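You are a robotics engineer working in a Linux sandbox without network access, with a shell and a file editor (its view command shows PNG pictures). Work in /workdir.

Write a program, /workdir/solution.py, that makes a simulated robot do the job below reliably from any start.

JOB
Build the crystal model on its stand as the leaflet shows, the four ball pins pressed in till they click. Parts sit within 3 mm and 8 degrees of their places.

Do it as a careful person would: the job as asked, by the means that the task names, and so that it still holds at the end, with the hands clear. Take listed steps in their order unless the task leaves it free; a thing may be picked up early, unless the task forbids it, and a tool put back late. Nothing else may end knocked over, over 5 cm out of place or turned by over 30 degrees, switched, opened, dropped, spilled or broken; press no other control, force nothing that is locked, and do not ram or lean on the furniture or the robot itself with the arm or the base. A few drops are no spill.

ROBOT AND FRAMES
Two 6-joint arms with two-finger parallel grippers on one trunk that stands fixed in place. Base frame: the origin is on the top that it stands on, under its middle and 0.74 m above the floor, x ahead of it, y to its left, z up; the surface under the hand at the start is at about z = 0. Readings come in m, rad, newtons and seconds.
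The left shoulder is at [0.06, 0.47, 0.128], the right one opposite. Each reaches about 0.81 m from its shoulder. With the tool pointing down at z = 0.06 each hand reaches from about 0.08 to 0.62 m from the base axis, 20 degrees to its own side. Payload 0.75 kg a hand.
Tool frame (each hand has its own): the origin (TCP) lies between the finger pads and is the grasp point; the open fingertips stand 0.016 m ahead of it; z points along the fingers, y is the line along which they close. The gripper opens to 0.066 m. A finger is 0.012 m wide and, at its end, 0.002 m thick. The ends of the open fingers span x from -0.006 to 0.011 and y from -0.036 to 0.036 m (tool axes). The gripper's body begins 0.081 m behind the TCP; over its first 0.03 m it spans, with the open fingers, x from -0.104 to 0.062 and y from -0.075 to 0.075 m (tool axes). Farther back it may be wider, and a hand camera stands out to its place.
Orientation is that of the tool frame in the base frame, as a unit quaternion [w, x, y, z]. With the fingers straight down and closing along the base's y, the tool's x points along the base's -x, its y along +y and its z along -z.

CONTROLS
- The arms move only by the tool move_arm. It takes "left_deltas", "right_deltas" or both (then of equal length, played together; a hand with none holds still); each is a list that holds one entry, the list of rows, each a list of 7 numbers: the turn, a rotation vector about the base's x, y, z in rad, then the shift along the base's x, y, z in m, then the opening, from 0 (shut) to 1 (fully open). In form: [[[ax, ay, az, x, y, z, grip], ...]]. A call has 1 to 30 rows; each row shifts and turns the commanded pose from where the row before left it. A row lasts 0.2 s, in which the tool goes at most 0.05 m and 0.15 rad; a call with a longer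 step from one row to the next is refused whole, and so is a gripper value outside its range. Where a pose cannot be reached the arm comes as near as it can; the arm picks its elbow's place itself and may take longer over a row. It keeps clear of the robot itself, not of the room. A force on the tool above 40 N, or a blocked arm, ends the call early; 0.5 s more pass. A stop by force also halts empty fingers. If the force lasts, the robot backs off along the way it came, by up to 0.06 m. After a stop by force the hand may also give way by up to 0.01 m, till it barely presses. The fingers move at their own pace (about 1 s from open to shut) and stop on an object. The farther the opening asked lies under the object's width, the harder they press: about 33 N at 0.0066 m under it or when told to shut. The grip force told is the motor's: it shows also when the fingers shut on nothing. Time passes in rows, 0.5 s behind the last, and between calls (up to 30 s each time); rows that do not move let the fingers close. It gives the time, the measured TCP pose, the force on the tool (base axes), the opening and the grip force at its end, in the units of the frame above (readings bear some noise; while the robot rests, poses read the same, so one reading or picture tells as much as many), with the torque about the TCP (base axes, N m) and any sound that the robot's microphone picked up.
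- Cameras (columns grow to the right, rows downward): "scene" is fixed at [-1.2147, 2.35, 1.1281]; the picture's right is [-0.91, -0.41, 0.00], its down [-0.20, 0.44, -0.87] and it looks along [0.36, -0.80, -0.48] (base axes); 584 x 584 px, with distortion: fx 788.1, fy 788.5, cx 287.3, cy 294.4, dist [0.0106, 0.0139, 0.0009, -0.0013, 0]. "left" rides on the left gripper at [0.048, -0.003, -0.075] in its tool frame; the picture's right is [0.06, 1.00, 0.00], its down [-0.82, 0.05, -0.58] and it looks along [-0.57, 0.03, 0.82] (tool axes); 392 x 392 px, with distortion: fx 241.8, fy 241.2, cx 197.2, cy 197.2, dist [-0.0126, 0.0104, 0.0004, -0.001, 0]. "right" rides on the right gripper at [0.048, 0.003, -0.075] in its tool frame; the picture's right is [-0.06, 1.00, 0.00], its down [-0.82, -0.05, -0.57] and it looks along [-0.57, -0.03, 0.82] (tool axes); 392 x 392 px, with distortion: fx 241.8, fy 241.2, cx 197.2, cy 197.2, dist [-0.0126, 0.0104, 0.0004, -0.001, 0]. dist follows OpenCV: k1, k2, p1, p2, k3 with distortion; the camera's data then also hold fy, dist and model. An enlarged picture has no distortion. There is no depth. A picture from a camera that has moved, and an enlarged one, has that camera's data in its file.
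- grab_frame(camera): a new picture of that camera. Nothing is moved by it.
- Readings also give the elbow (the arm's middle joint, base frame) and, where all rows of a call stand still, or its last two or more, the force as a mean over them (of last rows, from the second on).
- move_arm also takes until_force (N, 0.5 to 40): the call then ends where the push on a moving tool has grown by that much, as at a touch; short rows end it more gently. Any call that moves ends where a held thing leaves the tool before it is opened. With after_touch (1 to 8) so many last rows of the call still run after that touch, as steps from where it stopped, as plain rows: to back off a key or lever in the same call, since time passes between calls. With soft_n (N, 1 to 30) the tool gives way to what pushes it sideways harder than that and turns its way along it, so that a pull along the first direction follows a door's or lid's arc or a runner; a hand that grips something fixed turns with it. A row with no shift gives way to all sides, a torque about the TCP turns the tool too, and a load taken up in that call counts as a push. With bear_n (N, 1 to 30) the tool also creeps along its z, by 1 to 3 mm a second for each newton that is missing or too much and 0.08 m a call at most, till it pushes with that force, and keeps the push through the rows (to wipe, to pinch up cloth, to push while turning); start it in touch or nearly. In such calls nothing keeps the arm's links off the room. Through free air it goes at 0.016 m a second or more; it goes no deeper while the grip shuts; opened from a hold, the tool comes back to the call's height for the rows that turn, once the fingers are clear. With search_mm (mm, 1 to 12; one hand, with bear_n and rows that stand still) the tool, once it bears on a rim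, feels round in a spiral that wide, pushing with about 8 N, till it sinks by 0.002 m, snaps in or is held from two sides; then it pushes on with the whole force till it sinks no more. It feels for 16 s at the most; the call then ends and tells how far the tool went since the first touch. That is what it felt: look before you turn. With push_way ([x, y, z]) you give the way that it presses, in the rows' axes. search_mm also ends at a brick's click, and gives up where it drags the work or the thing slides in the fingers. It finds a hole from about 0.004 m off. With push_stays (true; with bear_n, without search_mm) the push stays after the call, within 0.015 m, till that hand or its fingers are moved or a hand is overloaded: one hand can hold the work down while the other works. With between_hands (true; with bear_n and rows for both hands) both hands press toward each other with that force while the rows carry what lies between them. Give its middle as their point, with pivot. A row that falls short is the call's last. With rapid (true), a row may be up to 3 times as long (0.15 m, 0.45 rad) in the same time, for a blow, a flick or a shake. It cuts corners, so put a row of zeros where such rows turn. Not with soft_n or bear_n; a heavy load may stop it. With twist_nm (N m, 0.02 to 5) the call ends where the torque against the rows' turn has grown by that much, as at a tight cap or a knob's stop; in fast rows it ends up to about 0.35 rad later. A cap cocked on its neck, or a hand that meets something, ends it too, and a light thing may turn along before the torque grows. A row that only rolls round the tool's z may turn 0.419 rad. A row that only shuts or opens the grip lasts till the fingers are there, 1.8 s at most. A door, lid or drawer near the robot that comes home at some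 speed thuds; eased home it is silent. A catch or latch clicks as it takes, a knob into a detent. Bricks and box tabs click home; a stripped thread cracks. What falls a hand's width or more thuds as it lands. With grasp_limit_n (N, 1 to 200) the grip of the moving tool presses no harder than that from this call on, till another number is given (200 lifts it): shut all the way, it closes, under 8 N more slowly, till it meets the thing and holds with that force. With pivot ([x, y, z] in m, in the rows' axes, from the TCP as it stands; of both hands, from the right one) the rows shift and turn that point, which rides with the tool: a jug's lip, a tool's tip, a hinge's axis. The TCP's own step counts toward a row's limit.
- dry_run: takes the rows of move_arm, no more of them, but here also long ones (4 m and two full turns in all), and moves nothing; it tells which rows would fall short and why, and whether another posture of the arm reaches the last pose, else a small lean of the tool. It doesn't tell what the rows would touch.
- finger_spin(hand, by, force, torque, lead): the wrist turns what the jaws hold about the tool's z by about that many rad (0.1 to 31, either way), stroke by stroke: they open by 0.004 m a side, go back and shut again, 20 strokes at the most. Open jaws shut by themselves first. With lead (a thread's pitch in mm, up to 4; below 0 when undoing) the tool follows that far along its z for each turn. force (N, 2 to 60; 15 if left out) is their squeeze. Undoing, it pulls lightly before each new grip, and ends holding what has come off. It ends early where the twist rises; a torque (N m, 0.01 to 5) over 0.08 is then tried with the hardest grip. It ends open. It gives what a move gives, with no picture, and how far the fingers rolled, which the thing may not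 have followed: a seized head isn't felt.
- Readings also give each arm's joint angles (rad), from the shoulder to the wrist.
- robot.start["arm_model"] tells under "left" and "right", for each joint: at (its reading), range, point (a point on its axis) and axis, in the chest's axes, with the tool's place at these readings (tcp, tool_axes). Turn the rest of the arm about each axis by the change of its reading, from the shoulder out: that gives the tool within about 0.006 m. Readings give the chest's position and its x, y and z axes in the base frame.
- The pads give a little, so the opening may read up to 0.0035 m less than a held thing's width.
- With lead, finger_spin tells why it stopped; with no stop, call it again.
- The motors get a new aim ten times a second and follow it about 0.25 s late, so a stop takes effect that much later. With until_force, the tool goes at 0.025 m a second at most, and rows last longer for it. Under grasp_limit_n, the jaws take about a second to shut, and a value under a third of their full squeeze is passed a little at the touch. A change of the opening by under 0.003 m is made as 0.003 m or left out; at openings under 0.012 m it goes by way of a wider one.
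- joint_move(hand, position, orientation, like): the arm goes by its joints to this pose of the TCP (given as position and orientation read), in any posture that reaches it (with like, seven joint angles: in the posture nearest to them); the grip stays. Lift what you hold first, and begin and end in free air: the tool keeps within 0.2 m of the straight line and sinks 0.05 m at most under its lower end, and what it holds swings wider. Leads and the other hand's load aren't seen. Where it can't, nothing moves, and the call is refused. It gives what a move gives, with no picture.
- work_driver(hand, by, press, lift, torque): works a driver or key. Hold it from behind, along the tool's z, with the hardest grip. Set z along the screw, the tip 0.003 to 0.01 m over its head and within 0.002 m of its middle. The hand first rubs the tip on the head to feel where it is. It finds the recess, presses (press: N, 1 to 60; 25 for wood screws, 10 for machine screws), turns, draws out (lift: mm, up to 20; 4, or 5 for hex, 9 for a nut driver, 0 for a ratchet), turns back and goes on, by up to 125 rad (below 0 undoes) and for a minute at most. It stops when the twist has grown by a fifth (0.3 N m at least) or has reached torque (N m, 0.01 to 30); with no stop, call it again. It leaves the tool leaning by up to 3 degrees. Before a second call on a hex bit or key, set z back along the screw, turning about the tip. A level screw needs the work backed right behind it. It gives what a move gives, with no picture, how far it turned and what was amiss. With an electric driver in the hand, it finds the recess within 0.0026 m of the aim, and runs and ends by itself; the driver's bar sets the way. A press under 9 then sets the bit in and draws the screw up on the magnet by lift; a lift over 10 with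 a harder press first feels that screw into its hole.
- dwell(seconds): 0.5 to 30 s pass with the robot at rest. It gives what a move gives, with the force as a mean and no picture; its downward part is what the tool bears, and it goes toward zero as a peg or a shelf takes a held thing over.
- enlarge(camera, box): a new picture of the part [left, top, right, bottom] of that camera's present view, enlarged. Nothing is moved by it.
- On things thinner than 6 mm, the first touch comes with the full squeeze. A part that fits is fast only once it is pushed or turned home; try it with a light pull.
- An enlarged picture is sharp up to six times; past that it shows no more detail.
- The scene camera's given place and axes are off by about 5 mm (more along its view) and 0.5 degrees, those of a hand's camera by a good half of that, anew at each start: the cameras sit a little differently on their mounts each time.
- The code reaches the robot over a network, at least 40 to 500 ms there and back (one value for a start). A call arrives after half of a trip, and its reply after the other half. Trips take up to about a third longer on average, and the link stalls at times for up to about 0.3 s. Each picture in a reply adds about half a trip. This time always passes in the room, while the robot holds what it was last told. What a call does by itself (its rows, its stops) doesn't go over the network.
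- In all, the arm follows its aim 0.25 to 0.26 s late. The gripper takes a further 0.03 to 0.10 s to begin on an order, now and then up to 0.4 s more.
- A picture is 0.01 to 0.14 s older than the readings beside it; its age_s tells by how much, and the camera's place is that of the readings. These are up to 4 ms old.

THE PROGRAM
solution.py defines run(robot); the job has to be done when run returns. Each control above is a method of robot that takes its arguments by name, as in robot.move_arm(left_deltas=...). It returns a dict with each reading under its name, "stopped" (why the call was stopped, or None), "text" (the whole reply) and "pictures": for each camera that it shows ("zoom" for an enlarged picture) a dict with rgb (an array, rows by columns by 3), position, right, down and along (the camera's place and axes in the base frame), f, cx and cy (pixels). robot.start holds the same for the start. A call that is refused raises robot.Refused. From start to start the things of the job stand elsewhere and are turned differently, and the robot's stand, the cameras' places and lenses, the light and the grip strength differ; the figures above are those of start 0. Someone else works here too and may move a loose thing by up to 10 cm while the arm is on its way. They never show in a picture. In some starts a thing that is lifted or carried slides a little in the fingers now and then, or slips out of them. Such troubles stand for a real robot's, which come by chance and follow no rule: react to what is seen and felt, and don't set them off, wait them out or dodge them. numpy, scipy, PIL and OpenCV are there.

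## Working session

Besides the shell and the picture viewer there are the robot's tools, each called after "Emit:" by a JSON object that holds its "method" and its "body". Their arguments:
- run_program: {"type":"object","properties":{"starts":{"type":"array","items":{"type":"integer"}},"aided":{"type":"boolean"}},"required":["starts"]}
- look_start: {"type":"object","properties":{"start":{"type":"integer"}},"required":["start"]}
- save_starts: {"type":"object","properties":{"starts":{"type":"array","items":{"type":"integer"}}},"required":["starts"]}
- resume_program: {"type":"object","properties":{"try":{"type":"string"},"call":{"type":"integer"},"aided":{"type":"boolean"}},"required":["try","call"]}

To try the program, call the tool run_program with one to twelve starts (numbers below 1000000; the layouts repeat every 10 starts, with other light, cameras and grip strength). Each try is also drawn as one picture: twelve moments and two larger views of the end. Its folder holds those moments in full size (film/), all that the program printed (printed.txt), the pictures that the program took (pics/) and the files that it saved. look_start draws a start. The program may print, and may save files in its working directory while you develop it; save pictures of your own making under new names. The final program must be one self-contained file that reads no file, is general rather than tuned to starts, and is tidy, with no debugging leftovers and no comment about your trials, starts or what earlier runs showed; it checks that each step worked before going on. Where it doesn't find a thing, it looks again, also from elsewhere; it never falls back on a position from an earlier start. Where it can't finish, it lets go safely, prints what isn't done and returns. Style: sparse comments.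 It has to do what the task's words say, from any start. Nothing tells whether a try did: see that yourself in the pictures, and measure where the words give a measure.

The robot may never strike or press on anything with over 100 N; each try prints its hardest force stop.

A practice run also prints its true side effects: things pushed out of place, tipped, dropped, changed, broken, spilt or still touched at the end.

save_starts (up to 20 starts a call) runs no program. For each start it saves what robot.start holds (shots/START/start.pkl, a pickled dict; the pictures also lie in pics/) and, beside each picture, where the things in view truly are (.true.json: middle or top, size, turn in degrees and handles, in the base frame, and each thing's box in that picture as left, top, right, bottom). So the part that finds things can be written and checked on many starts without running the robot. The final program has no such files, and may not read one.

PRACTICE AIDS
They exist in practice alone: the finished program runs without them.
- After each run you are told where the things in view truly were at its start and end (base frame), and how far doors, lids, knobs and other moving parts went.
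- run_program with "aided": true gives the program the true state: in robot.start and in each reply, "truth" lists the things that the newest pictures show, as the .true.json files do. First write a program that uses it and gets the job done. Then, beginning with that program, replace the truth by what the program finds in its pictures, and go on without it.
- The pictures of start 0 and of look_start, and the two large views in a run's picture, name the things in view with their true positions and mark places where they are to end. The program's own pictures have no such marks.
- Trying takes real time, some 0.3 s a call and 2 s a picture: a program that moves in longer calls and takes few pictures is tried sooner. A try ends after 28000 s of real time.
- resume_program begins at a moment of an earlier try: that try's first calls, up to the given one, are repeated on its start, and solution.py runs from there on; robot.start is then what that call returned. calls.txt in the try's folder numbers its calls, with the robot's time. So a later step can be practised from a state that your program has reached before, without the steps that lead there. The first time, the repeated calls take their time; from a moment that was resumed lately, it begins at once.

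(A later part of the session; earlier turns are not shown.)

Emit:
{"method": "resume_program", "body": {"try": "032_start157", "call": 310}}

```text
start 157: the program ran to its end; ended at 662 s after 0 calls; force stops 1, the hardest at 40 N; side effects: cm pin1 is still touched; picture: runs/033_start157/film.png
truly, at the start (base frame, m): crystal model stand middle [0.237, 0.072, 0.075], turned 113.0 degrees; green bead middle [0.093, 0.25, 0.016], turned 131.0 degrees; green bead middle [0.204, 0.497, 0.016], turned 143.0 degrees; green bead middle [0.23, 0.363, 0.025], turned 130.0 degrees; green bead middle [0.287, 0.418, 0.025], turned -7.0 degrees; red bead middle [0.044, 0.34, 0.014], turned -174.0 degrees; green bead middle [0.301, 0.226, 0.025], turned 178.0 degrees; green bead middle [0.457, 0.229, 0.025], turned -45.0 degrees; green bead middle [0.383, 0.5, 0.016], turned -16.0 degrees; green bead middle [0.38, 0.247, 0.025], turned -102.0 degrees; red bead middle [0.324, 0.339, 0.023], turned -22.0 degrees; grey spindle bead middle [0.471, 0.396, 0.045], turned 25.0 degrees; black spacer tube middle [0.255, -0.16, 0.039], turned -90.0 degrees; black spacer tube middle [0.315, -0.16, 0.039], turned -90.0 degrees; black spacer tube middle [0.375, -0.16, 0.039], turned -90.0 degrees; black spacer tube middle [0.435, -0.16, 0.039], turned -90.0 degrees
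truly, at the end (base frame, m): crystal model stand middle [0.237, 0.072, 0.075], turned 113.0 degrees; green bead middle [0.172, 0.099, 0.04], turned -27.0 degrees; green bead middle [0.204, 0.497, 0.016], turned 143.0 degrees; green bead middle [0.23, 0.363, 0.025], turned 130.0 degrees; green bead middle [0.287, 0.418, 0.025], turned -7.0 degrees; red bead middle [0.044, 0.34, 0.014], turned -174.0 degrees; green bead middle [0.264, 0.138, 0.04], turned -127.0 degrees; green bead middle [0.21, 0.007, 0.04], turned -147.0 degrees; green bead middle [0.383, 0.5, 0.016], turned -16.0 degrees; green bead middle [0.303, 0.045, 0.04], turned -10.0 degrees; red bead middle [0.238, 0.072, 0.04], turned -41.0 degrees; grey spindle bead middle [0.238, 0.073, 0.09], turned -55.0 degrees; black spacer tube middle [0.255, -0.16, 0.039], turned -90.0 degrees; black spacer tube middle [0.315, -0.16, 0.039], turned -90.0 degrees; white square frame middle [0.4, -0.295, 0.021], turned -90.0 degrees; red ball pin middle [0.287, -0.234, 0.019], turned 164.0 degrees
stopped in row 2 (right hand): the force on the tool passed its limit at 40 N (the readings are from after the stop); the commanded pose is now the measured one
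clock: 662.0
left_position: [0.354, 0.4721, 0.2798]
left_orientation: [0.001, 0.021, 1.0, 0.001]
left_force: [-1.4, 0.4, -1.6]
left_torque: [-0.07, -0.07, -0.01]
left_finger_gap: 0.0425
left_gripper_force: 0.1
left_joint angles: [-0.007, -0.204, 0.0, 1.623, -0.002, 1.723, -0.049]
left_elbow: [0.0568, 0.47, 0.434]
right_position: [0.261, 0.02, 0.1247]
right_orientation: [-0.064, 0.988, -0.132, -0.05]
right_force: [4.5, 7.9, 6.2]
right_torque: [-0.18, 0.09, 0.01]
right_finger_gap: 0.0086
right_gripper_force: 0.0
right_joint angles: [1.131, 0.567, 0.0, 1.094, 0.136, 1.388, -1.765]
right_elbow: [0.15, -0.2789, 0.349]
right joints allow a turn about the tool's z of: [4.712, -1.222]
chest position: [0.0, -0.0, 0.128]
chest axes: [[1.0, 0.0, 0.0001], [0.0, 1.0, 0.0], [-0.0001, 0.0, 1.0]]
stops so far: 1, the hardest at 40 N
stopped in row 2 (right hand): the force on the tool passed its limit a
```

```bash
cd /workdir; cp dev/final_032.py solution.py; cmp solution.py runs/032_start150/solution.py && echo "identical to the file of run 032"; python3 -m py_compile solution.py && wc -l solution.py
```

```text
identical to the file of run 032
2172 solution.py
```

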